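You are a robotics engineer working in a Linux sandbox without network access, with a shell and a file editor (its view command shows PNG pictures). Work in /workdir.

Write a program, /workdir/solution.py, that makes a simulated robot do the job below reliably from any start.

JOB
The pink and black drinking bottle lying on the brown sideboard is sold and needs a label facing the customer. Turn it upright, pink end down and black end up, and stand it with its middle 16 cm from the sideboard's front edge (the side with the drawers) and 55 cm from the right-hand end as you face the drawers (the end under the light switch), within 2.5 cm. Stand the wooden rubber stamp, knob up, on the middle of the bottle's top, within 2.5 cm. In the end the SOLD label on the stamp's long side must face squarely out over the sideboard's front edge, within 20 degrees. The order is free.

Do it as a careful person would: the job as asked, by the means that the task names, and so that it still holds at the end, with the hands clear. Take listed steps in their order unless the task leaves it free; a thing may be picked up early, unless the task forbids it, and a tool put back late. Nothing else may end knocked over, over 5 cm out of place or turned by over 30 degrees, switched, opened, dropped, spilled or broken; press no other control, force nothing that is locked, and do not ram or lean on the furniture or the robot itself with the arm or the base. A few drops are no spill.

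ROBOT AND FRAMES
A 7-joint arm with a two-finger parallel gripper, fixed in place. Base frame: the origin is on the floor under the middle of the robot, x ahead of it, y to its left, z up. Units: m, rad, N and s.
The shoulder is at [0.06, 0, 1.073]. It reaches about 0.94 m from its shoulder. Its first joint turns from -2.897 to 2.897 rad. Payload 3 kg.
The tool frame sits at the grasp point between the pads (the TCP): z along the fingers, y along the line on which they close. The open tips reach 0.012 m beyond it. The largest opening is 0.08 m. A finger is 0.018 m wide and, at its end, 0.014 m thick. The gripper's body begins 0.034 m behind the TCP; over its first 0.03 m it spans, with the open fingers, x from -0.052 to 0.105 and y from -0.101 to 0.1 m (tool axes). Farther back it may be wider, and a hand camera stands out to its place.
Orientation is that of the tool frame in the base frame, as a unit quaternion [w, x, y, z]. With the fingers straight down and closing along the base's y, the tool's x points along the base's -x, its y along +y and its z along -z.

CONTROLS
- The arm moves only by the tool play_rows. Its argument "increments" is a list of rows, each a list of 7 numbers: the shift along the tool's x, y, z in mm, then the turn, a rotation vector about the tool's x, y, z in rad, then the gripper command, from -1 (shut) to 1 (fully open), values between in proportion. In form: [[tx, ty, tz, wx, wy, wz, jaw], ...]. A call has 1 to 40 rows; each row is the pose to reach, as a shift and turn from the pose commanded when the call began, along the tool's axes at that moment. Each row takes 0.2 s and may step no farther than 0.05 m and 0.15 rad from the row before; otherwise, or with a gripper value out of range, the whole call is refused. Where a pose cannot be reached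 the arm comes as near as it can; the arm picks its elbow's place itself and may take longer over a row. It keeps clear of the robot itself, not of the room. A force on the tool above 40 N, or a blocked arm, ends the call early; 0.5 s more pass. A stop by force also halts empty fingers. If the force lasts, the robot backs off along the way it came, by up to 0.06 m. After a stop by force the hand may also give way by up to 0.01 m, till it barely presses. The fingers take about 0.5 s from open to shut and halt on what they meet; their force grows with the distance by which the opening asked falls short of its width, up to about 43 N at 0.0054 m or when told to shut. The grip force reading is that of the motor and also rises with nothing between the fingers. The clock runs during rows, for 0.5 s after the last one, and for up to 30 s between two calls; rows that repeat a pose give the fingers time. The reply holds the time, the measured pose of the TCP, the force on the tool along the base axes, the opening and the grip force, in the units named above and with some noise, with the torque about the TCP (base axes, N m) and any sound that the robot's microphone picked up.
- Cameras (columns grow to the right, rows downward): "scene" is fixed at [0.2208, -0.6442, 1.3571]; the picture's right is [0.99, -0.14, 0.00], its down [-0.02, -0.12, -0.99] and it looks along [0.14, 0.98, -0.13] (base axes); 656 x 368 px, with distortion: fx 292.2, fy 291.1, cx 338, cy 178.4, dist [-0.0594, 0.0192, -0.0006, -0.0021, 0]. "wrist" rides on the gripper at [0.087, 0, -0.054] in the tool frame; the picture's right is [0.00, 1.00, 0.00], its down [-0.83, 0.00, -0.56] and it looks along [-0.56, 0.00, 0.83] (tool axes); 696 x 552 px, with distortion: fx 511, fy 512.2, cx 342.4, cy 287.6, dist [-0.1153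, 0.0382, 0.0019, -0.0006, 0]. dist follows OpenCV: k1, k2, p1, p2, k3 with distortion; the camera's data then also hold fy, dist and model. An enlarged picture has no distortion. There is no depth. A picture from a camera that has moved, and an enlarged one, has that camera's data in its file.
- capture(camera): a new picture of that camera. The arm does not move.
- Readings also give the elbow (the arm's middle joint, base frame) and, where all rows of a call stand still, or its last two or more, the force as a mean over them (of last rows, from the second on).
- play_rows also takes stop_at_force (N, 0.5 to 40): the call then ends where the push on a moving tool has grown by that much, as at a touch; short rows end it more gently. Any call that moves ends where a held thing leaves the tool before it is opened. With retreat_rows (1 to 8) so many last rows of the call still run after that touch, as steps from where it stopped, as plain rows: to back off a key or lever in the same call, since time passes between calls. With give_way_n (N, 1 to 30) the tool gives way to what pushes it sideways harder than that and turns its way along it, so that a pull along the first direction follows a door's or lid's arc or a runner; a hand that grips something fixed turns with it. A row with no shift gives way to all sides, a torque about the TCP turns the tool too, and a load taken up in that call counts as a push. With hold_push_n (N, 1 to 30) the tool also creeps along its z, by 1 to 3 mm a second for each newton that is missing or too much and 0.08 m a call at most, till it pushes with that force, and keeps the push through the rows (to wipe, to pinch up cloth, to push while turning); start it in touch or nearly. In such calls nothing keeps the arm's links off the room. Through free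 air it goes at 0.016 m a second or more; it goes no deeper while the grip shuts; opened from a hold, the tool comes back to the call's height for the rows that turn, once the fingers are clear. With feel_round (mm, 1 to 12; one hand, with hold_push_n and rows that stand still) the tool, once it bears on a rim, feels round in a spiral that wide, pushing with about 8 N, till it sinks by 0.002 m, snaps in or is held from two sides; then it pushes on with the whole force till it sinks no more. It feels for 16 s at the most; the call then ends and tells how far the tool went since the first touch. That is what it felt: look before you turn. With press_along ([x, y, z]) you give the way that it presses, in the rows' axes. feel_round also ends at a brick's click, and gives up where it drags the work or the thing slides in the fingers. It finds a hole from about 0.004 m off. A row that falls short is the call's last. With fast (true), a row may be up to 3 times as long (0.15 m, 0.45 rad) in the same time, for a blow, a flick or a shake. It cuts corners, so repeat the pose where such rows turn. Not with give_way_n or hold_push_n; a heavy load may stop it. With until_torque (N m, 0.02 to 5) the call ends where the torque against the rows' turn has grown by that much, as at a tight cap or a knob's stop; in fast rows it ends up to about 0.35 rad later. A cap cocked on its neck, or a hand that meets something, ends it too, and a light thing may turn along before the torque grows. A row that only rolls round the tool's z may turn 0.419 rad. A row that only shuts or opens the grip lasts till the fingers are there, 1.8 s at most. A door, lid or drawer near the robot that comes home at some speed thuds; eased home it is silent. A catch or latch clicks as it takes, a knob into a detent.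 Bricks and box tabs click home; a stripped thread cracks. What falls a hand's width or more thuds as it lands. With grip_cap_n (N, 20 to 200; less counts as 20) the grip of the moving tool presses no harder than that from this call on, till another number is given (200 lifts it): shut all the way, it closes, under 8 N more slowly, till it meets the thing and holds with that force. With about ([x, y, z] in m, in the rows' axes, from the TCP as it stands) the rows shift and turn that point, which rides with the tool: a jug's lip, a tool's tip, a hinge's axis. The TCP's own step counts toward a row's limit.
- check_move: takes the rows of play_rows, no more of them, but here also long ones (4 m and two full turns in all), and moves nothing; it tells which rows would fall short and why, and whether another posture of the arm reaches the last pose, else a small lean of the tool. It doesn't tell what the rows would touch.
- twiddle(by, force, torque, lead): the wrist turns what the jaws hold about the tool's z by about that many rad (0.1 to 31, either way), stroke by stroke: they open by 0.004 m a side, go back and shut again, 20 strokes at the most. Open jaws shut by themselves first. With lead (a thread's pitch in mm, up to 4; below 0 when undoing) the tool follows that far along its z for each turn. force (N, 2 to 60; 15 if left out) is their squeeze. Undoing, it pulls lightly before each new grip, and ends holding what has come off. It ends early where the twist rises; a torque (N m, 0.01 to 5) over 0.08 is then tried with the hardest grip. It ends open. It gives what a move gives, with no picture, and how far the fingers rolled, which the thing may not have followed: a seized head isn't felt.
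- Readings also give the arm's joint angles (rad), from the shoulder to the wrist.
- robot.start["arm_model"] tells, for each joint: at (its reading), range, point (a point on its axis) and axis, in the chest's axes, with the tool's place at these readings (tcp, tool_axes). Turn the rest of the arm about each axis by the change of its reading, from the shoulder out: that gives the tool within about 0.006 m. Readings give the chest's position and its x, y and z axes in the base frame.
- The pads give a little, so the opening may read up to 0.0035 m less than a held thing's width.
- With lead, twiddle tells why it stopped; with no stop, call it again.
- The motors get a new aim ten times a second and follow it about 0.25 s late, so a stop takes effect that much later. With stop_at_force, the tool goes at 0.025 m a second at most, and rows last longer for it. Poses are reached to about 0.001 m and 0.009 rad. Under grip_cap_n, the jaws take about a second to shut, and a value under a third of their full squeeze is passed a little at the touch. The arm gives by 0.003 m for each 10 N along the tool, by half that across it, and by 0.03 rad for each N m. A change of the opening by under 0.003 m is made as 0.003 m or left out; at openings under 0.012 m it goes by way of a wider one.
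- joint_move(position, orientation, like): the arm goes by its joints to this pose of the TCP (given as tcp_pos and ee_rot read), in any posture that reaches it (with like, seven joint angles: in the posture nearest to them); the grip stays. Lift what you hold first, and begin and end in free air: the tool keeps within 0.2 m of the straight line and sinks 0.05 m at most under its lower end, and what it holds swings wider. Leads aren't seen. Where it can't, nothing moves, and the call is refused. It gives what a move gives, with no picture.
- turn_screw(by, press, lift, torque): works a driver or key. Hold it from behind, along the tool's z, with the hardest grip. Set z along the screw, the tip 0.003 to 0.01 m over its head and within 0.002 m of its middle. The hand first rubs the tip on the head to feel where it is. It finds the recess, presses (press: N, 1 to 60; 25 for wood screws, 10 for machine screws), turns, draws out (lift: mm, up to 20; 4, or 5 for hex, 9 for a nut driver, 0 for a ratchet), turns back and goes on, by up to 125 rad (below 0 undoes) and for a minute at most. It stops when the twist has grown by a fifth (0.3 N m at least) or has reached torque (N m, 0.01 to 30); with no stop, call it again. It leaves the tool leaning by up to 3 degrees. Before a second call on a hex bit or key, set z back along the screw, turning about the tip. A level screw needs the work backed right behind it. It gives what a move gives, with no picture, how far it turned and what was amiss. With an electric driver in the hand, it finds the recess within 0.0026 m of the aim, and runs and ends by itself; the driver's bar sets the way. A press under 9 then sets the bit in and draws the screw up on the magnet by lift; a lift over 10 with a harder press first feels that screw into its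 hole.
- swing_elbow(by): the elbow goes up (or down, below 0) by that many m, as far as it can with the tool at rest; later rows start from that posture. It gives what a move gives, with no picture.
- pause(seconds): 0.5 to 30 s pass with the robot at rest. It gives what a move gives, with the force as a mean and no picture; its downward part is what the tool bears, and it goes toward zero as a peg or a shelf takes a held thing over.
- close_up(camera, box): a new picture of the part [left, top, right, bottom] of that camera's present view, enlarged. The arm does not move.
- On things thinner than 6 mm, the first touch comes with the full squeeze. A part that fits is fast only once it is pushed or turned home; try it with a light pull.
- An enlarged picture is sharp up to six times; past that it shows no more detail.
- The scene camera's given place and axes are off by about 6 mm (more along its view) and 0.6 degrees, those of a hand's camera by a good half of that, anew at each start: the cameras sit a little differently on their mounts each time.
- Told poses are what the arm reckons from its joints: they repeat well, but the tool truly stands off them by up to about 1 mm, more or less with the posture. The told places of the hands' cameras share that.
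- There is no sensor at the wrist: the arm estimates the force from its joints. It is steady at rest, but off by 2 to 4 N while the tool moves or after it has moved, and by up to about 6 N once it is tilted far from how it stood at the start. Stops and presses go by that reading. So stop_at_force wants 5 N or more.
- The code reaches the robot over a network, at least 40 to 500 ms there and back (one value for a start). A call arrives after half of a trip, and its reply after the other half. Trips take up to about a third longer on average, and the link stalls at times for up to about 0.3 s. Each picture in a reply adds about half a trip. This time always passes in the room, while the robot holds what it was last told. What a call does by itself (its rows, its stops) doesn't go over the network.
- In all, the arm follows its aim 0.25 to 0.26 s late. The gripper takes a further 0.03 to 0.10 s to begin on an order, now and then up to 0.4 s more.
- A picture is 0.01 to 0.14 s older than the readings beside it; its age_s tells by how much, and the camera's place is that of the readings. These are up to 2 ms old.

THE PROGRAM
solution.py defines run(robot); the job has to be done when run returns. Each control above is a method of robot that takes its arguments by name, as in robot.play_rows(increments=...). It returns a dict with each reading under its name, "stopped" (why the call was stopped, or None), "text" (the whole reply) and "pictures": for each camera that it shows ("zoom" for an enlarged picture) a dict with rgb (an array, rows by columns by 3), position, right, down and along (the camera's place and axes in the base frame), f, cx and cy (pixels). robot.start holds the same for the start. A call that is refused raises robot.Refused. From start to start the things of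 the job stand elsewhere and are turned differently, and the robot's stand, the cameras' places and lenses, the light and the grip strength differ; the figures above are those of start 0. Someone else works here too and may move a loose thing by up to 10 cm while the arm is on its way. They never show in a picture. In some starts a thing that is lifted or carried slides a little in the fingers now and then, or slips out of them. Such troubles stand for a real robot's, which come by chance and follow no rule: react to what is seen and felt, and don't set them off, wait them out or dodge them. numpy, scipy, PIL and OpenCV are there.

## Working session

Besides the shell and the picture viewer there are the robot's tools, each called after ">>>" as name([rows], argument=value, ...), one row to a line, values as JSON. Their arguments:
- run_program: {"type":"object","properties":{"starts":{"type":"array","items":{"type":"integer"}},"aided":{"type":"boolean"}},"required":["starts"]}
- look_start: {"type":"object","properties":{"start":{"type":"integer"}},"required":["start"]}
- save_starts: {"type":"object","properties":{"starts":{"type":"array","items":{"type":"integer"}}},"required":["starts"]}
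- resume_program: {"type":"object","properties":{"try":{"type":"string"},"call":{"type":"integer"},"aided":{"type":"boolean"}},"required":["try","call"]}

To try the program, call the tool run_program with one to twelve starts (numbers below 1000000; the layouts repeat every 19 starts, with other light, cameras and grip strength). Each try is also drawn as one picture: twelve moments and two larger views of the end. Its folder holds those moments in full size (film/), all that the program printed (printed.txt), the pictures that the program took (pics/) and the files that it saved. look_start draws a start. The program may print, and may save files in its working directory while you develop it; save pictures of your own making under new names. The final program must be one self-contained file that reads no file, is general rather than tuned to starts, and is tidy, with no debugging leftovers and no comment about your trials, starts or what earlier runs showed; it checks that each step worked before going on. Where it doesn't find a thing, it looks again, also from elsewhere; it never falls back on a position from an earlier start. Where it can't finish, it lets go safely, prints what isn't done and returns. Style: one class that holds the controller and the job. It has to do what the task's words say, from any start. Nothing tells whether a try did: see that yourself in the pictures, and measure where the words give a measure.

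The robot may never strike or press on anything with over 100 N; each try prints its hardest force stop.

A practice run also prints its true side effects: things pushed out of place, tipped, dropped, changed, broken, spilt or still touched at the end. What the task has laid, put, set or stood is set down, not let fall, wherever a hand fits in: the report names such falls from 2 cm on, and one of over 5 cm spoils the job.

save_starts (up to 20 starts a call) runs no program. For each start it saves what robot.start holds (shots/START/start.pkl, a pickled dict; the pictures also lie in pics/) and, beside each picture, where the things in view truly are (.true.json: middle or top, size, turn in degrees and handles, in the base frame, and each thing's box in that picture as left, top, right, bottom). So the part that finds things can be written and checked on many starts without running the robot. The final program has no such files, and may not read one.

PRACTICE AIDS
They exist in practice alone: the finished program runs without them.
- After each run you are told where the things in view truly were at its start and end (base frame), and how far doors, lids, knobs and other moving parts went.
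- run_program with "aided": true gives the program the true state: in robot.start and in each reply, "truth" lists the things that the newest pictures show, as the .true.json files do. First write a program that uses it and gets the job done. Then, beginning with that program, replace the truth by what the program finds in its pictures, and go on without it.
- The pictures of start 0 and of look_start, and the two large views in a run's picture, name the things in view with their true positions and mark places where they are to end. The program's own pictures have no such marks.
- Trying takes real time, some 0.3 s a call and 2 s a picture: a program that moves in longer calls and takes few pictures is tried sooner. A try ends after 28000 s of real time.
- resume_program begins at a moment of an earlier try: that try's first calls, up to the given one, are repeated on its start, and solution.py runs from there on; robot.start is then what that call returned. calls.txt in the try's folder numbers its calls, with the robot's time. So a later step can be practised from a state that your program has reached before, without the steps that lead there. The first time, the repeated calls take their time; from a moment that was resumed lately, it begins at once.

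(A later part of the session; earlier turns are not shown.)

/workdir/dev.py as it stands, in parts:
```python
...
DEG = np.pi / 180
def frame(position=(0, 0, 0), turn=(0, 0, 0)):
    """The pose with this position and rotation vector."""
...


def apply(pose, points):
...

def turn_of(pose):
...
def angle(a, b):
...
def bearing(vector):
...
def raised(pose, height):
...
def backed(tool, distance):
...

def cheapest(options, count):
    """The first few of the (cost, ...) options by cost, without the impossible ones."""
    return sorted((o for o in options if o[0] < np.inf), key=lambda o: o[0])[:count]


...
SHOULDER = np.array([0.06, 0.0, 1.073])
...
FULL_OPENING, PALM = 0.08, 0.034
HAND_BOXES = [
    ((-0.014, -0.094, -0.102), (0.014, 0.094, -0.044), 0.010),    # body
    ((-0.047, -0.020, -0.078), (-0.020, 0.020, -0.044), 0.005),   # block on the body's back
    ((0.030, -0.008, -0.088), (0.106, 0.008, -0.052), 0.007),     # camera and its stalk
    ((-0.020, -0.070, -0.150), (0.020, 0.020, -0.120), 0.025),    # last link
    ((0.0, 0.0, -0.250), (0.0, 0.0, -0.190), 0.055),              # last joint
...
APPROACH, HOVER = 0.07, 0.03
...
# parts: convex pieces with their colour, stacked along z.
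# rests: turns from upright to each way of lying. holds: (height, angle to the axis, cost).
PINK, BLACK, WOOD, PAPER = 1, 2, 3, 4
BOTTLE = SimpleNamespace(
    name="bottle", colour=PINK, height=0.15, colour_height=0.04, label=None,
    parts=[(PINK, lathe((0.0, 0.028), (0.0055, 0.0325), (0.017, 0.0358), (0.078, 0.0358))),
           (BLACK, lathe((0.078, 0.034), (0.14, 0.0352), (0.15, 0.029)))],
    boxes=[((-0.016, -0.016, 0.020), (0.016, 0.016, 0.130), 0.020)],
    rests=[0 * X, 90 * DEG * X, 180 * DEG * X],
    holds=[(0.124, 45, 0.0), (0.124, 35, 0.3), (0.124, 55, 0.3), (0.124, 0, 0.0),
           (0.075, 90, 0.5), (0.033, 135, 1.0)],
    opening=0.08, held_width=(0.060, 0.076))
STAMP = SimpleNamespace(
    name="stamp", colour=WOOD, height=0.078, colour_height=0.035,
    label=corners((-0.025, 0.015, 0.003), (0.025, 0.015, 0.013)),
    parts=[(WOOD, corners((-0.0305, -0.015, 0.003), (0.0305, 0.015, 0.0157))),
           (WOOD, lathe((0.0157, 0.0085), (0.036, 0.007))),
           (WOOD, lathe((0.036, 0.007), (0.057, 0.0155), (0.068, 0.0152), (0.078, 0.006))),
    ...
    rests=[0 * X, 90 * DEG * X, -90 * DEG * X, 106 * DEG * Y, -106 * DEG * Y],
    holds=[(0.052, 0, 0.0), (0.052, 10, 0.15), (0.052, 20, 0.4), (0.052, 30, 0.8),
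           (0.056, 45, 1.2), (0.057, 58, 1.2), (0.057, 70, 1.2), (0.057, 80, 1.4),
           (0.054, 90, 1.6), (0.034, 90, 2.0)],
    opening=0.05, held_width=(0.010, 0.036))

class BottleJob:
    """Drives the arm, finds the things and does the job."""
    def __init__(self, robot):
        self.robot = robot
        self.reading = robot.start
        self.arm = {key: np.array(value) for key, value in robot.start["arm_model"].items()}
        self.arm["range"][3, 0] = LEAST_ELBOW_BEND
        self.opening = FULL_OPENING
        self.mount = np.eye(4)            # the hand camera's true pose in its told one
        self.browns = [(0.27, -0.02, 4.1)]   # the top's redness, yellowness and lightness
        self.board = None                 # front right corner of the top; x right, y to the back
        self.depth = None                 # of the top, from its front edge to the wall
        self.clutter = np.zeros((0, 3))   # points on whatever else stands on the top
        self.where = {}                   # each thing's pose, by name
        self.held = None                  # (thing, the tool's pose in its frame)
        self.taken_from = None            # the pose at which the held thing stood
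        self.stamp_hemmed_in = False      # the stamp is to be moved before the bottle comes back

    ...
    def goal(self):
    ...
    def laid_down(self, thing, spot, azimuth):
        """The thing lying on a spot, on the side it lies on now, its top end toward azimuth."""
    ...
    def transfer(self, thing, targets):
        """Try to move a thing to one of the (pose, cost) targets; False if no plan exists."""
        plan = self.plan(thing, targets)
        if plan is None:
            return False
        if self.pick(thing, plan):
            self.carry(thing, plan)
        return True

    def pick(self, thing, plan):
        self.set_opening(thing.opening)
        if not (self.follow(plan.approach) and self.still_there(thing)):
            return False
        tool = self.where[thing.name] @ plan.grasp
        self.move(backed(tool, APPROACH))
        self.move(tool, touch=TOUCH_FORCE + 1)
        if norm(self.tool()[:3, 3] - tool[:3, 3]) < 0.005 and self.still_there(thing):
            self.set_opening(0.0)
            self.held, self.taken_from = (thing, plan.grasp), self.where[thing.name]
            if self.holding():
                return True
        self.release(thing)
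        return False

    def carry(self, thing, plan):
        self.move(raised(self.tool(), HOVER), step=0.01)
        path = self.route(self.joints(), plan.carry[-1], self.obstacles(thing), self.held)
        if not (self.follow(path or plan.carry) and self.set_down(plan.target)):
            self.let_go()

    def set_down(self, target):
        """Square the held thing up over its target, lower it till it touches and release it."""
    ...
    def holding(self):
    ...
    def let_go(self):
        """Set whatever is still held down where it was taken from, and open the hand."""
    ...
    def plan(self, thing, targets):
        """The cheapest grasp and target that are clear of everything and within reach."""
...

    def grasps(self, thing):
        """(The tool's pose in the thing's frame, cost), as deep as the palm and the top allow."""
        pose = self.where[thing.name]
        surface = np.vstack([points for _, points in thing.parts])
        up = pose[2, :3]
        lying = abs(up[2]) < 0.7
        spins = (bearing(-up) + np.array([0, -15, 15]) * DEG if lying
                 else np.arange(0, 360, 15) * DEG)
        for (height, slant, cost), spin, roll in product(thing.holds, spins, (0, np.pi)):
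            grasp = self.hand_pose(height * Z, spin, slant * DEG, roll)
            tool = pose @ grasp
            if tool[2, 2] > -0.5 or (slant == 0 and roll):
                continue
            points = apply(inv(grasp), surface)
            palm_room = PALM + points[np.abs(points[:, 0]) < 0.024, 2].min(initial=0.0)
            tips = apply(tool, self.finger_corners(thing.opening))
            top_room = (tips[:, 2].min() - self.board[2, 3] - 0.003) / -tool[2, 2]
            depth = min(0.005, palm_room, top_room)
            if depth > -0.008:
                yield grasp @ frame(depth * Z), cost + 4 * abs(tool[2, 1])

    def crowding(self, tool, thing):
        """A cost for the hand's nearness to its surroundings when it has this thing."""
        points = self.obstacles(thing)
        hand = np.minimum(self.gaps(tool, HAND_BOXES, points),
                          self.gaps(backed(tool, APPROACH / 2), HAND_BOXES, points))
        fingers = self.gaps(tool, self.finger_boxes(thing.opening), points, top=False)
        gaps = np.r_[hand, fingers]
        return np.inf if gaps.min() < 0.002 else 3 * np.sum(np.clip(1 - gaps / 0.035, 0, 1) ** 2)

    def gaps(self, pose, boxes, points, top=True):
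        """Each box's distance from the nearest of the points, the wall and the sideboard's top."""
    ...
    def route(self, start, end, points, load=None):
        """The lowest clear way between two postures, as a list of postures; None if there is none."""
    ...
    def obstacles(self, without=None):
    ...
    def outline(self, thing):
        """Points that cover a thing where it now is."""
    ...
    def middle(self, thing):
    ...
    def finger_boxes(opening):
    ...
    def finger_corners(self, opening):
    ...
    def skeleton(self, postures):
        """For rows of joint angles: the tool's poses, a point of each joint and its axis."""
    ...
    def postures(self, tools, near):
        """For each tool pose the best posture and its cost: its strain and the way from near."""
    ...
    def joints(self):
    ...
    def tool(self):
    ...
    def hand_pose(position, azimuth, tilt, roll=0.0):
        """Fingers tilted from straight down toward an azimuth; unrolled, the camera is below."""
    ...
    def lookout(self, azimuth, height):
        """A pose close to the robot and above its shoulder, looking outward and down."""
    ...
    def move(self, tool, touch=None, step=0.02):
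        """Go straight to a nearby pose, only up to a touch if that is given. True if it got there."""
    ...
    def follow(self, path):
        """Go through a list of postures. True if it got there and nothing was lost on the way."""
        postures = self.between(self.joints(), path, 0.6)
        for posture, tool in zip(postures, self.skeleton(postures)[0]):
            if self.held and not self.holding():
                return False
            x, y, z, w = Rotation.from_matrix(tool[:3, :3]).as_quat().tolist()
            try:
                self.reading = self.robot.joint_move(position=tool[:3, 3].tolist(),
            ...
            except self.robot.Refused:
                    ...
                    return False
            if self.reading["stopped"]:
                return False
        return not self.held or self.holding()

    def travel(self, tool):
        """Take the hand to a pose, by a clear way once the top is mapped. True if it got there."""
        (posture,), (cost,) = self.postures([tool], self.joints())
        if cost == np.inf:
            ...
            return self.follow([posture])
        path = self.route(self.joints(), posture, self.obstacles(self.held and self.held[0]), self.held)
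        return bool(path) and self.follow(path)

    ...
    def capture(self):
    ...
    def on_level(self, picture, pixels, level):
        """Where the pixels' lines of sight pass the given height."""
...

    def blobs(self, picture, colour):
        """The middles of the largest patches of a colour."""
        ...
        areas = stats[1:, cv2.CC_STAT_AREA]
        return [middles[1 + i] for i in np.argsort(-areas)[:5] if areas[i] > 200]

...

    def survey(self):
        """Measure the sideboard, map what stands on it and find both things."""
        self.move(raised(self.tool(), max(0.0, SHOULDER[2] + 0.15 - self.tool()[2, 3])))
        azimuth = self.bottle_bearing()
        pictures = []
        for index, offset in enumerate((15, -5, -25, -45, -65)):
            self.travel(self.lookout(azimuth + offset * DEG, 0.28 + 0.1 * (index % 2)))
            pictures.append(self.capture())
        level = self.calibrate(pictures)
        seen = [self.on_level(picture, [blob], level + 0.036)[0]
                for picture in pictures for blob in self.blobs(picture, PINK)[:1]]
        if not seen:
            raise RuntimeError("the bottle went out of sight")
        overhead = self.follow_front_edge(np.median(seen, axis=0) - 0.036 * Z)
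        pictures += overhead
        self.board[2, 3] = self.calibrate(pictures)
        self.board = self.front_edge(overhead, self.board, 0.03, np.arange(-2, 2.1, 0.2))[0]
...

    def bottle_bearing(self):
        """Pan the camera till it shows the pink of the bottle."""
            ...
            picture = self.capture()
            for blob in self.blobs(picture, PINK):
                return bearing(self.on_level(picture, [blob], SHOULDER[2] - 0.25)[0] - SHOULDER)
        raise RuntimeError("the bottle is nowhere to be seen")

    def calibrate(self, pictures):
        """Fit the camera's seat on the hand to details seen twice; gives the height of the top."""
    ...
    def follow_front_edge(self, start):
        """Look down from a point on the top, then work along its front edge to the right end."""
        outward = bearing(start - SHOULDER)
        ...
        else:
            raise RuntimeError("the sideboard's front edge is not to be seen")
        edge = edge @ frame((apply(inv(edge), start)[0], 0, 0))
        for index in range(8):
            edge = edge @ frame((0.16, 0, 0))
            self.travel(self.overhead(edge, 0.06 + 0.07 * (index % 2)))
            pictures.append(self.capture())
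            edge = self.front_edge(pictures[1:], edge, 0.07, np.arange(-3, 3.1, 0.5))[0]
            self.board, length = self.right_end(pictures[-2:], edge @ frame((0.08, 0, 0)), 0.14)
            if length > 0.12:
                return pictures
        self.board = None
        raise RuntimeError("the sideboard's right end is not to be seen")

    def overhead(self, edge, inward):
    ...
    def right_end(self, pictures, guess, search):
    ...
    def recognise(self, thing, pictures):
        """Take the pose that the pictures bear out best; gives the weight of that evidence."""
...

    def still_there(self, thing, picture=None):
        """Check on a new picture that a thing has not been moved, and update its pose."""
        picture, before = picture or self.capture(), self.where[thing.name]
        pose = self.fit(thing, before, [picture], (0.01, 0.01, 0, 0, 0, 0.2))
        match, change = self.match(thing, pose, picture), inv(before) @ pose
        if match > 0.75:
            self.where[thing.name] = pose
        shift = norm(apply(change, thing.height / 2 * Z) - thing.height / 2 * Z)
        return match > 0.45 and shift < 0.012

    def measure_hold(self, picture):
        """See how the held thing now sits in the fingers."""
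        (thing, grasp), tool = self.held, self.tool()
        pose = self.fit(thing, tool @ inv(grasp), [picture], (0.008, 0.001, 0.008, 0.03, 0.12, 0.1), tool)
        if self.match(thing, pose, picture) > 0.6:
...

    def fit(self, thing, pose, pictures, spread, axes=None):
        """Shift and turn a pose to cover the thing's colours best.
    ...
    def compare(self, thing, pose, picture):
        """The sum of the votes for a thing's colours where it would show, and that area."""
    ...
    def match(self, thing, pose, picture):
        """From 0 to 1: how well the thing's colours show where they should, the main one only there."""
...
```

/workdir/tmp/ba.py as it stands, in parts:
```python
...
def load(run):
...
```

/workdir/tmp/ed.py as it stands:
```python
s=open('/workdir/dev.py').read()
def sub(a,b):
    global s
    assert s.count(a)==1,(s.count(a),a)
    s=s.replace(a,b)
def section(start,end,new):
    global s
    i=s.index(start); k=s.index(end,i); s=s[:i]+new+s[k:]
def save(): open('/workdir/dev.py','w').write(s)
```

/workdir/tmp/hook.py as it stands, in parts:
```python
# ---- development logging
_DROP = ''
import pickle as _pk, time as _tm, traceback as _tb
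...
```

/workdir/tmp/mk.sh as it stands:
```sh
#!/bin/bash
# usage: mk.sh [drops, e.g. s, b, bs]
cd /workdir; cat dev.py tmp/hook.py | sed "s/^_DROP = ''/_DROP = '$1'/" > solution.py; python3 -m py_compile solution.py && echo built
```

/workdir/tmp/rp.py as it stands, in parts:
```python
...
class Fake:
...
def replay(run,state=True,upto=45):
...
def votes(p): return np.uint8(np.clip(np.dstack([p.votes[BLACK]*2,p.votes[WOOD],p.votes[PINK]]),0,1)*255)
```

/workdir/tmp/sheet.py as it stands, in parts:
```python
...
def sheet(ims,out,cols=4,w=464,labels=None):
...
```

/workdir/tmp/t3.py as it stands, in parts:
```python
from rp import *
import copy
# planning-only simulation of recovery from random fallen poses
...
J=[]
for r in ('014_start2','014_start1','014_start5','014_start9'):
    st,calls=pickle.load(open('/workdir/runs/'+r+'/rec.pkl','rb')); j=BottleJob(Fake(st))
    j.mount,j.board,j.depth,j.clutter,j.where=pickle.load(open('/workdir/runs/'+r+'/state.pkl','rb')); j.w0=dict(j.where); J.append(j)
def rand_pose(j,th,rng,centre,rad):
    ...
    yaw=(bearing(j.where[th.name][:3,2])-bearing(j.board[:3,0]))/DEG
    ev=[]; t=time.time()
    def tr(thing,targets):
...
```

View /workdir/tmp/a.png

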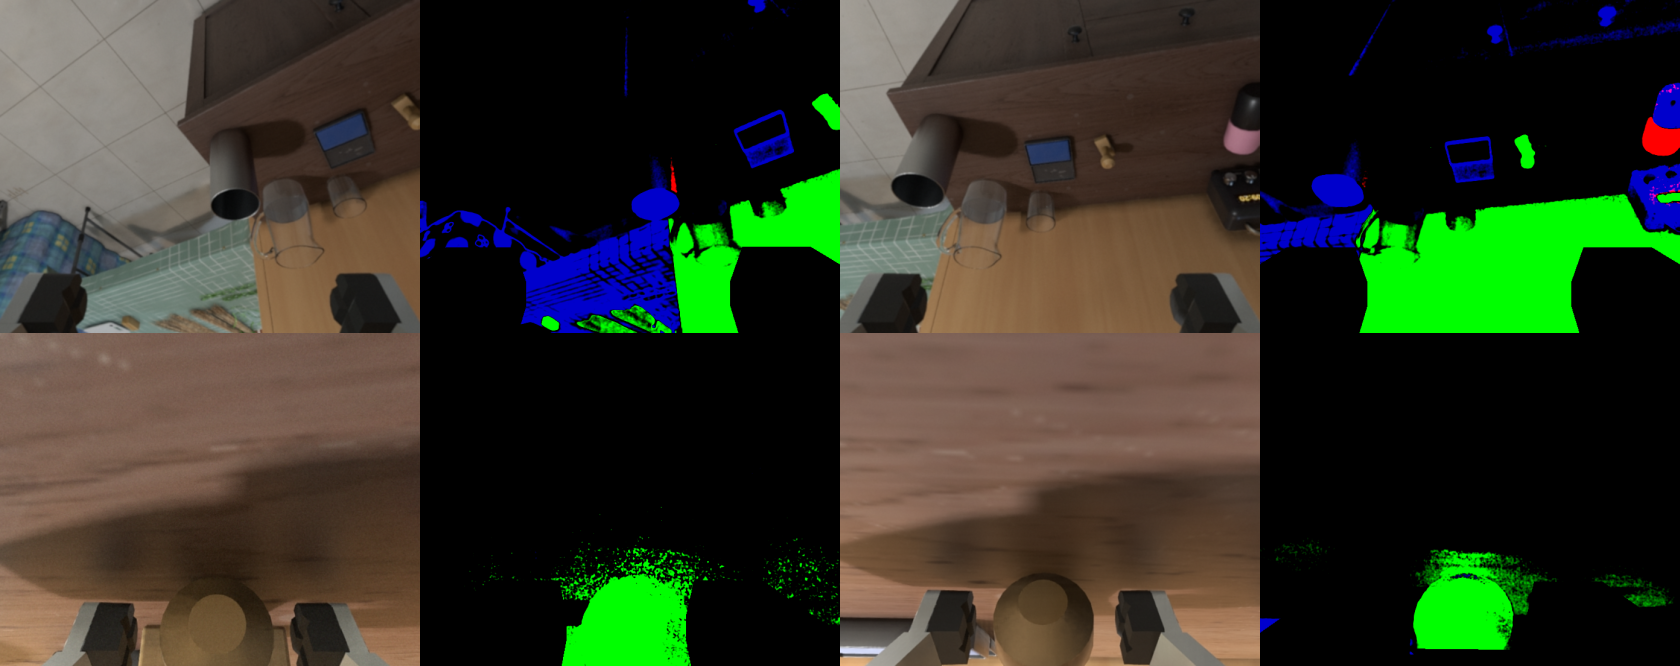

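```bash
cd /workdir/tmp && cat > e4.py <<'E'
from ed import *
sub('''        self.taken_from = None            # the pose at which the held thing stood
''','''        self.trail = []                   # the postures passed since it was lifted
        self.failed_picks = []            # tool poses from which a move has gone wrong
''')
sub('''        if self.pick(thing, plan):
            self.carry(thing, plan)
        return True
''','''        pick = self.where[thing.name] @ plan.grasp
        if not (self.pick(thing, plan) and self.carry(thing, plan)):
            self.failed_picks.append(pick)
            self.let_go()
        return True
''')
sub("self.held, self.taken_from = (thing, plan.grasp), self.where[thing.name]","self.held = (thing, plan.grasp)")
sub('''        path = self.route(self.joints(), plan.carry[-1], self.obstacles(thing), self.held)
        if not (self.follow(path or plan.carry) and self.set_down(plan.target)):
            self.let_go()
''','''        self.trail = []
        path = self.route(self.joints(), plan.carry[-1], self.obstacles(thing), self.held)
        return self.follow(path or plan.carry) and self.set_down(plan.target)
''')
sub('''        if self.holding():
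            self.move(raised(self.tool(), 0.01), step=0.005)
            self.travel(raised(self.taken_from @ grasp, HOVER))
''','''        if self.holding() and self.trail:
            self.move(self.skeleton(self.trail[-1][None])[0][0], step=0.008)
            self.follow(self.trail[::-1])
''')
sub('''        self.trail = []
        path''','''        self.trail = [self.joints()]
        path''')
sub('''            if self.reading["stopped"]:
                return False
        return not self.held''','''            if self.reading["stopped"]:
                return False
            self.trail.append(posture)
        return not self.held''')
sub('''        path = self.route(self.joints(), posture, self.obstacles(self.held and self.held[0]), self.held)
''','''        path = self.route(self.joints(), posture, self.obstacles())
''')
sub('''"""Take the hand to a pose, by''','''"""Take the empty hand to a pose, by''')
sub('''                yield grasp @ frame(depth * Z), cost + 4 * abs(tool[2, 1])
''','''                failures = sum(norm(turn_of(inv(failed) @ tool)) < 0.4 for failed in self.failed_picks)
                yield grasp @ frame(depth * Z), cost + 4 * abs(tool[2, 1]) + 0.7 * failures
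''')
sub("self.failed_picks.append(pick)","self.failed_picks.append(pick)")
section('    def still_there(self','    def measure_hold(','''    def still_there(self, thing, picture=None):
        """False if a new picture shows that a thing has been moved; a slight shift is taken over."""
        picture, before = picture or self.capture(), self.where[thing.name]
        if self.compare(thing, before, picture)[1] < 2000:
            return True
        pose = self.fit(thing, before, [picture], (0.01, 0.01, 0, 0, 0, 0.2))
        old, new = self.match(thing, before, picture), self.match(thing, pose, picture)
        if norm(apply(pose, thing.height / 2 * Z) - self.middle(thing)) > 0.012:
            return old > max(0.45, 0.85 * new)
        if new > 0.75:
            self.where[thing.name] = pose
        return new > 0.45

''')
section('    def survey(self):','        self.board[2, 3] = self.calibrate(pictures)','''    def survey(self):
        """Measure the sideboard, map what stands on it and find both things."""
        self.move(raised(self.tool(), max(0.0, SHOULDER[2] + 0.15 - self.tool()[2, 3])))
        pictures = []
        for leftmost in (15, 35, 25):
            azimuth = self.bottle_bearing() + leftmost * DEG
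            for index in range(5):
                self.travel(self.lookout(azimuth - 20 * DEG * index, 0.28 + 0.1 * (index % 2)))
                pictures.append(self.capture())
            overhead = self.follow_front_edge(self.under_bottle(pictures))
            pictures += overhead
            if self.board is not None:
                break
        else:
            raise RuntimeError("the sideboard's front right corner is not to be seen")
''')
sub('''            for blob in self.blobs(picture, PINK):
                return bearing(self.on_level(picture, [blob], SHOULDER[2] - 0.25)[0] - SHOULDER)
        raise RuntimeError("the bottle is nowhere to be seen")
''','''            for blob in self.blobs(picture, PINK, 800):
                return bearing(self.on_level(picture, [blob], SHOULDER[2] - 0.25)[0] - SHOULDER)
        raise RuntimeError("the bottle is nowhere to be seen")

    def under_bottle(self, pictures):
        """Roughly the point of the top on which the bottle lies."""
        level = self.calibrate(pictures)
        seen = [self.on_level(picture, [blob], level + 0.036)[0]
                for picture in pictures for blob in self.blobs(picture, PINK, 800)[:1]]
        if not seen:
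            raise RuntimeError("the bottle went out of sight")
        return np.median(seen, axis=0) - 0.036 * Z
''')
sub('''    def blobs(self, picture, colour):''','''    def blobs(self, picture, colour, least_area=200):''')
sub("if areas[i] > 200]","if areas[i] > least_area]")
sub('''        """Look down from a point on the top, then work along its front edge to the right end."""''','''        """Look down on a point of the top, then work along the front edge till its corner shows."""''')
sub('''        else:
            raise RuntimeError("the sideboard's front edge is not to be seen")
''','''        else:
            return pictures
''')
sub('''            self.travel(self.overhead(edge, 0.06 + 0.07 * (index % 2)))
''','''            if not self.travel(self.overhead(edge, 0.06 + 0.07 * (index % 2))):
                break
''')
sub('''            self.board, length = self.right_end(pictures[-2:], edge @ frame((0.08, 0, 0)), 0.14)
            if length > 0.12:
                return pictures
        self.board = None
        raise RuntimeError("the sideboard's right end is not to be seen")
''','''            corner, length = self.right_end(pictures[-2:], edge @ frame((0.08, 0, 0)), 0.14)
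            if length > 0.12:
                self.board = corner
                break
        return pictures
''')
save()
E
python3 e4.py; cat > v.py <<'E'
from rp import *
for r,i in (('015_start3',26),('015_start10',42),('015_start4',32),('014_start2',31)):
    j,P=replay(r,upto=i+1); j.where['bottle']=j.goal()
    j.recognise(STAMP,P[i-3:i-1]) if r!='014_start2' else j.recognise(STAMP,P[i-2:i]); b=j.where['stamp']; pose=j.fit(STAMP,b,[P[i]],(0.01,0.01,0,0,0,.2))
    print(r,j.match(STAMP,b,P[i]),j.match(STAMP,pose,P[i]),norm((pose-b)[:3,3]),j.still_there(STAMP,P[i])); del P
import glob
for d in sorted(glob.glob('/workdir/runs/01[2-5]_*')):
    r=d.split('/')[-1]
    j,P=replay(r,state=False,upto=8); out=[]
    for p in P:
        m=cv2.morphologyEx(np.uint8(p.votes[PINK] > 0), cv2.MORPH_OPEN, np.ones((3, 3))); n,_,s,c=cv2.connectedComponentsWithStats(m); out.append(sorted([int(x) for x in s[1:,4] if x>150])[::-1])
    print(r,out)
E
timeout 300 python3 v.py
```

```text
015_start3 0.8165526119655804 0.8286499238510466 0.012020250902697491 True
015_start10 0.7535752118644068 0.8432224470166827 0.02346660911128024 True
015_start4 0.8788769180541952 0.9023967394610378 0.009503689252307183 True
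014_start2 0.0 0.44467703349282295 0.09792990725528507 False
012_start0 [[], [2472, 239, 186], [2260, 558, 347], [1940], [2896], [], [], [4398]]
012_start22 [[2527], [2424], [2111], [3145], [], [], [4322], [4062]]
013_start1 [[], [2302], [2318, 225], [2038], [3048], [], [], [4437]]
013_start12 [[2494], [2533, 194], [2172], [3184], [], [], [4242], [3998]]
013_start14 [[1964], [1854, 264], [1675], [2499], [], [], [4421], [4137]]
013_start18 [[3533], [2499, 288], [2179], [3220], [], [], [4565], [4305]]
013_start2 [[1932, 175], [1975, 353], [1750], [2541], [], [], [4458], [4203]]
013_start25 [[1918], [1910, 378], [1703], [2520], [], [158], [4387], [4093]]
013_start27 [[1959], [1963, 307, 158], [1755], [2549], [], [], [4528], [4193]]
013_start29 [[2268], [2114, 279], [1882], [2813, 209], [], [], [4395], [4138]]
013_start30 [[2520], [2452, 290], [2116], [3167], [], [], [4339], [4100]]
013_start5 [[], [2426, 169], [2552, 237], [2194], [3271], [], [], [4367]]
013_start7 [[], [2306], [2167, 430], [1891], [2795], [], [], [4473]]
013_start9 [[2514], [2456, 178], [2127], [3158], [], [], [4385], [4150]]
014_start1 [[], [2295], [2337, 162], [2041], [3005], [], [], [4377]]
014_start2 [[1938], [2002, 328], [1744], [2538], [], [190], [4397], [4124]]
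014_start5 [[], [2412, 176], [2541, 225], [2182], [3271], [], [], [4318]]
014_start9 [[2521], [2529], [2119], [3154], [], [], [4396], [4151]]
015_start10 [[2195], [2071, 192], [1823], [2719], [], [], [4459], [4202]]
015_start11 [[2476], [2421, 167], [2110], [3130], [], [], [4419], [4134]]
015_start3 [[2530], [2460], [2127], [3165], [], [], [4364], [4085]]
015_start4 [[2208], [2182, 316], [1909], [2807], [], [], [4551], [4187]]
015_start6 [[336], [2875, 160], [], [], [], [], [5986], [5011, 160]]
015_start8 [[1986], [1916], [1709], [2512], [], [], [4431], [4097]]
```

```bash
cd /workdir/tmp && cat > e5.py <<'E'
from ed import *
s0=__import__('ed')
sub("            self.held = (thing, plan.grasp)","            self.held, self.trail = (thing, plan.grasp), []")
sub("        self.trail = [self.joints()]\n","        self.trail.append(self.joints())\n")
sub("self.blobs(picture, PINK, 800):","self.blobs(picture, PINK, 1000):")
sub("self.blobs(picture, PINK, 800)[:1]","self.blobs(picture, PINK, 1000)[:1]")
save()
E
python3 e5.py; sed -i "s/^_DROP = ''/_DROP = ''\nMOST_MOVES = 11/" hook.py; ./mk.sh s; rm ../runs/015_start{11,4}/rec.pkl
```

```text
built
```

>>> run_program(starts=[3,4,6,10,11,13], aided=true)

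```text
start 3: the program ran to its end; ended at 244 s after 170 calls; force stops 0; side effects: none; picture: runs/016_start3/film.png
truly, at the start (base frame, m): child flask middle [0.279, 0.675, 0.836], turned 135.0 degrees; sideboard top top [0.386, 0.641, 0.8], turned -45.0 degrees; rubber stamp middle [0.551, 0.466, 0.839], turned -115.0 degrees
truly, at the end (base frame, m): child flask middle [0.417, 0.527, 0.875], turned 96.0 degrees; sideboard top top [0.386, 0.641, 0.8], turned -45.0 degrees; rubber stamp middle [0.418, 0.528, 0.989], turned -43.0 degrees
truly, parts that move: radio tuning knob turns from 0 (shut) to 270 (open) degrees: 0 at the start, 0 to 0 on the way, 0 at the end; radio volume knob turns from 0 (shut) to 270 (open) degrees: 0 at the start, 0 to 0 on the way, 0 at the end; top sideboard drawer slides from 0 (shut) to 328 (open) mm: 0 at the start, 0 to 0 on the way, 0 at the end

start 4: the program ran to its end; ended at 250 s after 173 calls; force stops 0; side effects: none; picture: runs/016_start4/film.png
truly, at the start (base frame, m): child flask middle [0.315, 0.711, 0.836], turned 135.0 degrees; sideboard top top [0.421, 0.676, 0.8], turned -45.0 degrees; rubber stamp middle [0.617, 0.3, 0.839], turned -115.0 degrees
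truly, at the end (base frame, m): child flask middle [0.455, 0.562, 0.875], turned 109.0 degrees; sideboard top top [0.421, 0.676, 0.8], turned -45.0 degrees; rubber stamp middle [0.456, 0.562, 0.989], turned -45.0 degrees
truly, parts that move: radio tuning knob turns from 0 (shut) to 270 (open) degrees: 0 at the start, 0 to 0 on the way, 0 at the end; radio volume knob turns from 0 (shut) to 270 (open) degrees: 0 at the start, 0 to 0 on the way, 0 at the end; top sideboard drawer slides from 0 (shut) to 328 (open) mm: 0 at the start, 0 to 0 on the way, 0 at the end; rechargeable desk fan speed dial turns from 0 (shut) to 120 (open) degrees: 0 at the start, 0 to 0 on the way, 0 at the end; rechargeable desk fan vanes turns from 0 (shut) to 180 (open) degrees: 0 at the start, 0 to 0 on the way, 0 at the end; right sideboard door turns from 0 (shut) to 108 (open) degrees: 0 at the start, 0 to 0 on the way, 0 at the end

start 6: the program ran to its end; ended at 212 s after 153 calls; force stops 0; side effects: stamp tipped; stamp was dropped, not set down; picture: runs/016_start6/film.png
truly, at the start (base frame, m): child flask middle [0.35, 0.746, 0.836], turned 135.0 degrees; sideboard top top [0.457, 0.711, 0.8], turned -45.0 degrees; rubber stamp middle [0.597, 0.563, 0.839], turned -115.0 degrees
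truly, at the end (base frame, m): child flask middle [0.3, 0.715, 0.875], turned -129.0 degrees; sideboard top top [0.457, 0.711, 0.8], turned -45.0 degrees; rubber stamp middle [0.599, 0.635, 0.816], turned -65.0 degrees
truly, parts that move: light switch rocker turns from -7 (shut) to 7 (open) degrees: 7 at the start, 7 to 7 on the way, 7 at the end; second light switch rocker turns from -7 (shut) to 7 (open) degrees: 7 at the start, 7 to 7 on the way, 7 at the end; third light switch rocker turns from -7 (shut) to 7 (open) degrees: 7 at the start, 7 to 7 on the way, 7 at the end; radio tuning knob turns from 0 (shut) to 270 (open) degrees: 0 at the start, 0 to 0 on the way, 0 at the end; top sideboard drawer slides from 0 (shut) to 328 (open) mm: 0 at the start, 0 to 0 on the way, 0 at the end; rechargeable desk fan vanes turns from 0 (shut) to 180 (open) degrees: 0 at the start, 0 to 0 on the way, 0 at the end; radio volume knob turns from 0 (shut) to 270 (open) degrees: 0 at the start, 0 to 0 on the way, 0 at the end
Not done: the bottle does not stand at its place; the stamp does not stand on the bottle with its label to the front (there is no safe way to take hold of them).

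start 10: the program ran to its end; ended at 456 s after 284 calls; force stops 0; side effects: none; picture: runs/016_start10/film.png
truly, at the start (base frame, m): child flask middle [0.279, 0.746, 0.836], turned 135.0 degrees; sideboard top top [0.386, 0.711, 0.8], turned -45.0 degrees; rubber stamp middle [0.496, 0.465, 0.839], turned -115.0 degrees
truly, at the end (base frame, m): child flask middle [0.42, 0.591, 0.875], turned -120.0 degrees; sideboard top top [0.386, 0.711, 0.8], turned -45.0 degrees; rubber stamp middle [0.42, 0.591, 0.989], turned -47.0 degrees
truly, parts that move: light switch rocker turns from -7 (shut) to 7 (open) degrees: 7 at the start, 7 to 7 on the way, 7 at the end; second light switch rocker turns from -7 (shut) to 7 (open) degrees: 7 at the start, 7 to 7 on the way, 7 at the end; third light switch rocker turns from -7 (shut) to 7 (open) degrees: 7 at the start, 7 to 7 on the way, 7 at the end; radio tuning knob turns from 0 (shut) to 270 (open) degrees: 0 at the start, 0 to 0 on the way, 0 at the end; radio volume knob turns from 0 (shut) to 270 (open) degrees: 0 at the start, 0 to 0 on the way, 0 at the end; top sideboard drawer slides from 0 (shut) to 328 (open) mm: 0 at the start, 0 to 0 on the way, 0 at the end; rechargeable desk fan speed dial turns from 0 (shut) to 120 (open) degrees: 0 at the start, 0 to 0 on the way, 0 at the end; rechargeable desk fan vanes turns from 0 (shut) to 180 (open) degrees: 0 at the start, 0 to 0 on the way, 0 at the end

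start 11: the program ran to its end; ended at 412 s after 273 calls; force stops 0; side effects: none; picture: runs/016_start11/film.png
truly, at the start (base frame, m): child flask middle [0.279, 0.675, 0.836], turned 135.0 degrees; sideboard top top [0.386, 0.641, 0.8], turned -45.0 degrees; rubber stamp middle [0.466, 0.364, 0.839], turned -115.0 degrees; radio tuning knob middle [0.396, 0.779, 0.856], turned to 0.0 degrees (shut 0.0, open 270.0); radio volume knob middle [0.362, 0.812, 0.856], turned to 0.0 degrees (shut 0.0, open 270.0); ink pad middle [0.643, 0.417, 0.808], turned -45.0 degrees
truly, at the end (base frame, m): child flask middle [0.421, 0.521, 0.875], turned -152.0 degrees; sideboard top top [0.386, 0.641, 0.8], turned -45.0 degrees; rubber stamp middle [0.422, 0.522, 0.989], turned -45.0 degrees
truly, parts that move: radio tuning knob turns from 0 (shut) to 270 (open) degrees: 0 at the start, 0 to 0 on the way, 0 at the end; radio volume knob turns from 0 (shut) to 270 (open) degrees: 0 at the start, 0 to 0 on the way, 0 at the end; rechargeable desk fan speed dial turns from 0 (shut) to 120 (open) degrees: 0 at the start, 0 to 0 on the way, 0 at the end; second socket switch turns from -7 (shut) to 7 (open) degrees: 7 at the start, 7 to 7 on the way, 7 at the end; rechargeable desk fan vanes turns from 0 (shut) to 180 (open) degrees: 0 at the start, 0 to 0 on the way, 0 at the end; socket switch turns from -7 (shut) to 7 (open) degrees: -7 at the start, -7 to -7 on the way, -7 at the end; top sideboard drawer slides from 0 (shut) to 328 (open) mm: 0 at the start, 0 to 0 on the way, 0 at the end

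start 13: the program ran to its end; ended at 219 s after 147 calls; force stops 0; side effects: none; picture: runs/016_start13/film.png
truly, at the start (base frame, m): child flask middle [0.279, 0.746, 0.836], turned 135.0 degrees; sideboard top top [0.386, 0.711, 0.8], turned -45.0 degrees; rubber stamp middle [0.492, 0.434, 0.839], turned -115.0 degrees; tall stick tin middle [0.721, 0.226, 0.895], turned 135.0 degrees
truly, at the end (base frame, m): child flask middle [0.421, 0.594, 0.875], turned 127.0 degrees; sideboard top top [0.386, 0.711, 0.8], turned -45.0 degrees; rubber stamp middle [0.423, 0.596, 0.989], turned -44.0 degrees
truly, parts that move: radio tuning knob turns from 0 (shut) to 270 (open) degrees: 0 at the start, 0 to 0 on the way, 0 at the end; radio volume knob turns from 0 (shut) to 270 (open) degrees: 0 at the start, 0 to 0 on the way, 0 at the end; top sideboard drawer slides from 0 (shut) to 328 (open) mm: 0 at the start, 0 to 0 on the way, 0 at the end; rechargeable desk fan speed dial turns from 0 (shut) to 120 (open) degrees: 0 at the start, 0 to 0 on the way, 0 at the end; rechargeable desk fan vanes turns from 0 (shut) to 180 (open) degrees: 0 at the start, 0 to 0 on the way, 0 at the end; right sideboard door turns from 0 (shut) to 108 (open) degrees: 0 at the start, 0 to 0 on the way, 0 at the end
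```

```bash
cd /workdir; python3 tmp/sum.py 016 | cut -c1-1100; grep -v OFFPOSTURE runs/016_start6/log.txt | sed -n '30,62p' | cut -c1-170
```

```text
3 L3 B [45/-137>45/105] h(3,1,w71,0.96) . . S [0/124>0/-165] INJECT at [0.524 0.479 1.014] THUD LET_GO . . S NOPLAN REARRANGE S NOPLAN S [45/-146>45/-135] h(1,2,w31,0.74) . . S [0/76>0/75] h(3,3,w31,0.94) . . t244.2 lo 0.84 
4 L4 B [45/-135>45/120] h(3,1,w71,0.96) . . S [0/20>0/90] INJECT at [0.47  0.539 1.029] THUD LET_GO . . S NOPLAN REARRANGE S [20/163>70/-75] h(1,1,w30,0.99) !travel !travel !travel . . S [0/60>0/180] h(2,2,w28,0.99) . . t249.9 lo 0.82 
6 L6 B [45/-136>45/120] h(2,1,w71,0.95) . . S [10/124>10/-165] STOP:None reach [0.5378 0.5831 1.0263] [-0.8, 0.5, INJECT at [0.538 0.584 1.027] THUD LET_GO STOP:None reach [0.5375 0.5821 1.0344] [-0.8, -0.2 STOP:None reach [0.5376 0.5812 1.0415] [-0.2, -0.5 . . . . . S NOPLAN REARRANGE S NOPLAN S NOPLAN S NOPLAN S NOPLAN REARRANGE B [0/90>0/-150] h(1,1,w72,0.70) . . REARRANGE S NOPLAN S NOPLAN S NOPLAN S NOPLAN LET_GO t211.5 lo 0.61 Not done: the bottle does not stand at its place; the stamp does not stand on the bottle with its label to the front (there is no safe way to take hold of them).
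10 L10 REFUSED joint_move it found no way there B [45/-136>45/150] h(2,1,w71,0.93) . . S [0/155>0/-135] INJECT at [0.492 0.48  0.926] LET_GO . !rec !rec SEARCH . S NOPLAN REARRANGE S NOPLAN S NOPLAN S NOPLAN S NOPLAN REARRANGE B [0/104>0/-135] h(1,2,w72,0.85) . . REARRANGE S NOPLAN S NOPLAN S [22/77>22/-133] h(2,2,w18,0.97) . . REARRANGE S [26/48>80/-85] h(2,0,w31,1.00) . . B [0/-144>0/-165] h(0,0,w71,0.44) . . S [0/-11>0/30] h(1,1,w26,0.83) . . t455.9 lo 0.73 
11 L11 B [45/-137>45/135] h(1,0,w71,0.94) . . S [0/125>0/-165] INJECT at [0.46  0.406 0.982] THUD LET_GO . . . S NOPLAN REARRANGE S NOPLAN S NOPLAN S NOPLAN S NOPLAN REARRANGE B [0/23>0/135] h(4,2,w72,0.94) . . REARRANGE S NOPLAN S NOPLAN S [16/179>16/-138] h(2,2,w31,0.96) . . REARRANGE S [26/43>80/115] h(1,1,w30,0.93) . . B [0/-149>0/-180] h(0,0,w71,0.53) . . S [0/-20>0/-180] h(0,1,w27,0.99) . . t411.9 lo 0.72 
13 L13 B [45/-136>45/135] h(2,1,w71,0.94) . . S [0/140>0/-150] INJECT at [0.489 0.45  0.907] LET_GO . !rec . S [10/-95>80/45] h(3,3,w30,0.90) . . t219.3 lo 0.67 
< inspect None   pic 19 cpu 2.1
> transfer stamp call 73 pic 19 t 100.3
 < plan  grasp@[0.    0.001 0.047] pick [ 10.   0. 124.] place [  10.    0. -165.] n 3 3  pic 19 cpu 1.6
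 > pick stamp call 73 pic 19 t 100.3
  < still_there True stamp [0.597 0.562 0.839] tilt 0 yaw -115 err [ 0. -1.  0.] truth tilt 0 yaw -115.0 m0.97 pic 20 cpu 0.1
  < still_there True stamp [0.597 0.562 0.839] tilt 0 yaw -115 err [ 0. -1.  0.] truth tilt 0 yaw -115.0 m0.97 pic 21 cpu 0.1
 < pick True w 0.0274 q [ 0.72  1.01  0.09  1.09  0.11  1.03 -1.48]  pic 21 cpu 0.2
 > carry stamp call 84 pic 21 t 116.5
   stop None reach [0.5378 0.5831 1.0263] [-0.8, 0.5, -0.2]
  < move False   pic 21 cpu 0.0
   INJECT at [0.538 0.584 1.027]
   THUD
 < carry False w 0.0 q [ 0.85  1.13  0.06  0.36  0.01  1.8  -1.97]  pic 21 cpu 0.1
 > let_go stamp call 94 pic 21 t 127.5
   stop None reach [0.5375 0.5821 1.0344] [-0.8, -0.2, -1.0]
   < move False   pic 21 cpu 0.0
   stop None reach [0.5376 0.5812 1.0415] [-0.2, -0.5, -0.4]
   < move False   pic 21 cpu 0.0
  < release None   pic 21 cpu 0.0
 < let_go None   pic 21 cpu 0.0
< transfer True   pic 21 cpu 2.0
> inspect bottle call 97 pic 21 t 130.7
 < recognise 0.40 bottle [0.491 0.597 0.875] tilt 0 yaw -171 err [ 0. -0.  0.] truth tilt 0 yaw 111.0 m0.64 pic 22 cpu 0.3
 < sharpen False bottle [0.491 0.597 0.875] tilt 0 yaw -171 err [ 0. -0.  0.] truth tilt 0 yaw 111.0 m0.90 pic 22 cpu 0.0
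 < recognise 0.59 bottle [0.491 0.597 0.875] tilt 0 yaw -171 err [ 0. -0.  0.] truth tilt 0 yaw 111.0 m0.57 pic 23 cpu 0.1
 < sharpen False bottle [0.491 0.597 0.875] tilt 0 yaw -171 err [ 0. -0.  0.] truth tilt 0 yaw 111.0 m0.69 pic 23 cpu 0.1
 < recognise 0.78 bottle [0.491 0.597 0.875] tilt 0 yaw -171 err [ 0. -0.  0.] truth tilt 0 yaw 111.0 m0.59 pic 24 cpu 0.2
 < sharpen False bottle [0.491 0.597 0.875] tilt 0 yaw -171 err [ 0. -0.  0.] truth tilt 0 yaw 111.0 m0.69 pic 24 cpu 0.4
 < recognise 0.77 bottle [0.492 0.596 0.875] tilt 0 yaw -167 err [ 1. -1.  0.] truth tilt 0 yaw 111.0 m0.65 pic 25 cpu 0.2
 < sharpen False bottle [0.492 0.596 0.875] tilt 0 yaw -167 err [ 1. -1.  0.] truth tilt 0 yaw 111.0 m0.89 pic 25 cpu 0.4
 < recognise 1.00 bottle [0.492 0.596 0.875] tilt 0 yaw -167 err [ 1. -1.  0.] truth tilt 0 yaw 111.0 m0.11 pic 26 cpu 0.1
 < sharpen True bottle [0.492 0.596 0.875] tilt 0 yaw -165 err [ 1. -1.  0.] truth tilt 0 yaw 111.0 m0.92 pic 26 cpu 0.2
< inspect None   pic 26 cpu 4.4
```

```bash
cd /workdir/tmp && cat > v.py <<'E'
from rp import *
j,P=replay('016_start6',upto=40)
j.recognise(BOTTLE,P[-4:-2]); j.recognise(STAMP,P[-2:]); print(apply(inv(j.board),j.middle(STAMP)),apply(inv(j.board),j.middle(BOTTLE)),j.where['stamp'][:3,2]@j.board[:3,:3],apply(inv(j.board),SHOULDER))
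pose=j.where['stamp']
G=list(j.grasps(STAMP)); q,s=j.postures([pose@g for g,_ in G],j.joints())
for (g,c),qq,ss in zip(G,q,s): print(np.round(g[:3,3],3),np.round((pose@g)[:3,2]@j.board[:3,:3],2),'%.1f %.1f %.1f'%(c,j.crowding(pose@g,STAMP),ss))
pickle.dump((j.robot.start,j.mount,j.board,j.depth,j.clutter,j.where,j.reading),open('case6.pkl','wb'))
sheet([P[-1].rgb[...,::-1],P[-2].rgb[...,::-1]],'a.png',2,500)
E
timeout 200 python3 v.py
```

```text
[-0.50253098  0.26401586  0.0155    ] [-0.77199623  0.1085807   0.075     ] [0.34364805 0.93909851 0.        ] [-0.43316806 -0.56507566  0.27251666]
[-0.     0.001  0.054] [-0.3  -0.81 -0.5 ] 0.8 inf inf
[-0.     0.001  0.054] [-0.3  -0.81 -0.5 ] 0.8 inf inf
[-0.     0.002  0.058] [-0.24 -0.66 -0.71] 1.2 inf inf
[-0.     0.002  0.058] [-0.24 -0.66 -0.71] 1.2 inf inf
[-0.     0.002  0.059] [-0.18 -0.5  -0.85] 1.2 inf inf
[-0.     0.002  0.059] [-0.18 -0.5  -0.85] 1.2 inf inf
[-0.     0.002  0.058] [-0.12 -0.32 -0.94] 1.2 1.5 inf
[-0.     0.002  0.058] [-0.12 -0.32 -0.94] 1.2 2.7 inf
[-0.     0.001  0.057] [-0.06 -0.16 -0.98] 1.4 0.0 inf
[-0.     0.001  0.057] [-0.06 -0.16 -0.98] 1.4 0.1 inf
[ 0.    -0.     0.054] [-0.  0. -1.] 1.6 0.0 inf
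[ 0.    -0.     0.054] [-0.  0. -1.] 1.6 0.0 inf
[ 0.    -0.     0.034] [-0.  0. -1.] 2.0 0.0 inf
[ 0.    -0.     0.034] [-0.  0. -1.] 2.0 0.0 inf
```

View /workdir/tmp/a.png

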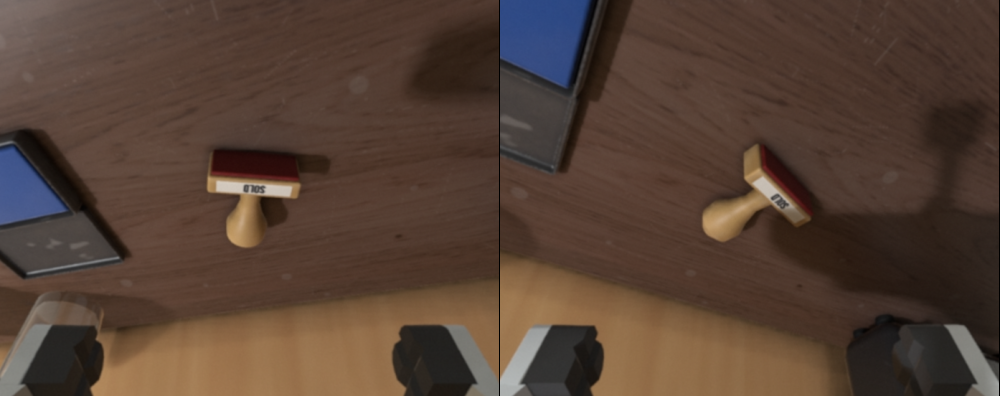

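```bash
cd /workdir/tmp && cat > e6.py <<'E'
from ed import *
sub('''def cheapest(''','''def holds(point, costs, roll=0):
    """Ways to grip a point, from {degrees between the fingers and the thing's axis: cost}.

    Unrolled, the fingers close across that axis; the hand may be either way round.
    """
    return [(np.array(point), slant * DEG, (roll + turn) * DEG, cost)
            for slant, cost in costs.items() for turn in ((0, 180) if slant else (0,))]


def cheapest(''')
sub('''    holds=[(0.124, 45, 0.0), (0.124, 35, 0.3), (0.124, 55, 0.3), (0.124, 0, 0.0),
           (0.075, 90, 0.5), (0.033, 135, 1.0)],
''','''    holds=(holds(0.124 * Z, {0: 0.0, 35: 0.3, 45: 0.0, 55: 0.3})
           + holds(0.075 * Z, {70: 0.6, 90: 0.5, 110: 0.6}) + holds(0.033 * Z, {135: 1.0})),
''')
sub('''    holds=[(0.052, 0, 0.0), (0.052, 10, 0.15), (0.052, 20, 0.4), (0.052, 30, 0.8),
           (0.056, 45, 1.2), (0.057, 58, 1.2), (0.057, 70, 1.2), (0.057, 80, 1.4),
           (0.054, 90, 1.6), (0.034, 90, 2.0)],
''','''    holds=(holds(0.052 * Z, {0: 0.0, 10: 0.15, 20: 0.4, 30: 0.8})
           + holds(0.057 * Z, {45: 1.2, 58: 1.2, 70: 1.2, 80: 1.4})
           + holds(0.054 * Z, {90: 1.6, 105: 1.8, 120: 1.8, 130: 2.0}) + holds(0.034 * Z, {90: 2.0})
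           + holds((0.024, 0, 0.008), {90: 2.5}, 90) + holds((-0.024, 0, 0.008), {90: 2.5}, 90)),
''')
sub("# rests: turns from upright to each way of lying. holds: (height, angle to the axis, cost).","# rests: turns from upright to each way of lying.")
section('    def grasps(self','    def crowding(','''    def grasps(self, thing):
        """(The tool's pose in the thing's frame, cost), as deep as the palm and the top allow."""
        pose, surface = self.where[thing.name], self.outline(thing)
        hand = HAND_BOXES[1:] + self.finger_boxes(thing.opening)
        for (point, slant, roll, cost), spin in product(thing.holds, np.arange(0, 360, 15) * DEG):
            tool = pose @ self.hand_pose(point, bearing(-pose[2, :3]) + spin, slant, roll)
            if tool[2, 2] > -0.5 or abs(tool[2, 1]) > 0.55:
                continue
            points = apply(inv(tool), surface)
            palm_room = PALM + points[np.abs(points[:, 0]) < 0.024, 2].min(initial=0.0)
            tips = apply(tool, self.finger_corners(thing.opening))
            top_room = (tips[:, 2].min() - self.board[2, 3] - 0.003) / -tool[2, 2]
            depth = min(0.005, palm_room, top_room)
            tool = backed(tool, -depth)
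            if depth > -0.008 and self.gaps(tool, hand, surface, top=False).min() > 0.002:
                failures = sum(norm(turn_of(inv(failed) @ tool)) < 0.4 for failed in self.failed_picks)
                yield inv(pose) @ tool, cost + 4 * abs(tool[2, 1]) + 0.7 * failures

''')
save()
E
python3 e6.py; cat > v.py <<'E'
from rp import *
st,*x=pickle.load(open('case6.pkl','rb')); j=BottleJob(Fake(st)); j.mount,j.board,j.depth,j.clutter,j.where,j.reading=x
pose=j.where['stamp']
G=list(j.grasps(STAMP)); q,s=j.postures([pose@g for g,_ in G],j.joints())
for (g,c),qq,ss in zip(G,q,s):
    if g[2,2]>0.1 or abs(g[0,3])>.01: print(np.round(g[:3,3],3),np.round((pose@g)[:3,2]@j.board[:3,:3],2),'%.1f %.1f %.1f'%(c,j.crowding(pose@g,STAMP),ss))
for th,P in((BOTTLE,j.goal()),(BOTTLE,j.laid_down(BOTTLE,j.goal()[:3,3],1.0)),(STAMP,j.goal())):
    j.where[th.name]=P; G=list(j.grasps(th)); from collections import Counter
    print(th.name,Counter(round(angle(g[:3,2],-Z)/DEG) for g,_ in G))
E
timeout 100 python3 v.py
sed -i "s/for r in ('014_start2','014_start1','014_start5','014_start9'):/for r in ('014_start2','016_start6','016_start4','016_start10'):/; s/j.w0=dict(j.where)/j.w0=dict(j.where); del calls/; s/    ev=\[\]; t=time.time()/    ev=[]; t=time.time(); j.stamp_hemmed_in=False/" t3.py; sed -i 's/^import copy/import dev; dev.MOST_MOVES=8/' t3.py
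export OMP_NUM_THREADS=1 OPENBLAS_NUM_THREADS=1; (timeout 480 python3 t3.py s 0 30 > s0.txt 2>&1 &) ; timeout 480 python3 t3.py s 30 30 > s1.txt 2>&1; sleep 20; cat s0.txt s1.txt | grep -E 'FAIL|Error' | sed 's/ q5 [^]]*//g; s/x x x x x/X/g; s/up(-0.55,0.16)/G/g'; cat s0.txt s1.txt | wc -l
```

```text
[-0.     0.001  0.054] [ 0.09  0.24 -0.97] 1.8 0.0 1.3
[-0.     0.001  0.054] [ 0.09  0.24 -0.97] 1.8 0.0 1.6
[-0.     0.002  0.053] [ 0.17  0.47 -0.87] 1.8 2.5 0.8
[-0.     0.002  0.053] [ 0.17  0.47 -0.87] 1.8 0.1 1.0
[-0.     0.004  0.051] [ 0.22  0.6  -0.77] 2.0 inf 0.9
[-0.     0.004  0.051] [ 0.22  0.6  -0.77] 2.0 0.7 1.0
[0.026 0.001 0.008] [ 0.81 -0.3  -0.5 ] 2.5 inf inf
[0.026 0.002 0.008] [ 0.66 -0.24 -0.71] 2.5 2.7 inf
[0.025 0.002 0.008] [ 0.47 -0.17 -0.87] 2.5 0.1 inf
[0.024 0.001 0.008] [ 0.24 -0.09 -0.97] 2.5 0.0 inf
[0.026 0.001 0.008] [ 0.81 -0.3  -0.5 ] 2.5 inf inf
[0.026 0.002 0.008] [ 0.66 -0.24 -0.71] 2.5 inf inf
[0.025 0.002 0.008] [ 0.47 -0.17 -0.87] 2.5 2.5 inf
[0.024 0.001 0.008] [ 0.24 -0.09 -0.97] 2.5 0.0 inf
[-0.024  0.001  0.008] [-0.24  0.09 -0.97] 2.5 0.7 0.8
[-0.025  0.002  0.008] [-0.47  0.17 -0.87] 2.5 inf 0.8
[-0.026  0.002  0.008] [-0.66  0.24 -0.71] 2.5 inf 0.9
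[-0.026  0.001  0.008] [-0.81  0.3  -0.5 ] 2.5 inf 1.1
[-0.024  0.001  0.008] [-0.24  0.09 -0.97] 2.5 0.0 1.2
[-0.025  0.002  0.008] [-0.47  0.17 -0.87] 2.5 0.1 1.0
[-0.026  0.002  0.008] [-0.66  0.24 -0.71] 2.5 1.5 0.9
[-0.026  0.001  0.008] [-0.81  0.3  -0.5 ] 2.5 inf 1.0
bottle Counter({35: 48, 45: 48, 55: 48, 0: 24})
bottle Counter({90: 10, 55: 6, 45: 2})
stamp Counter({10: 48, 20: 48, 30: 48, 45: 48, 58: 48, 0: 24})
4 rest 3 at -0.48 0.30 yaw 61 X b[0>0 up(-0.77,0.11) z0.15] x x x FAIL there is no safe way to take hold of them 6s
60
```

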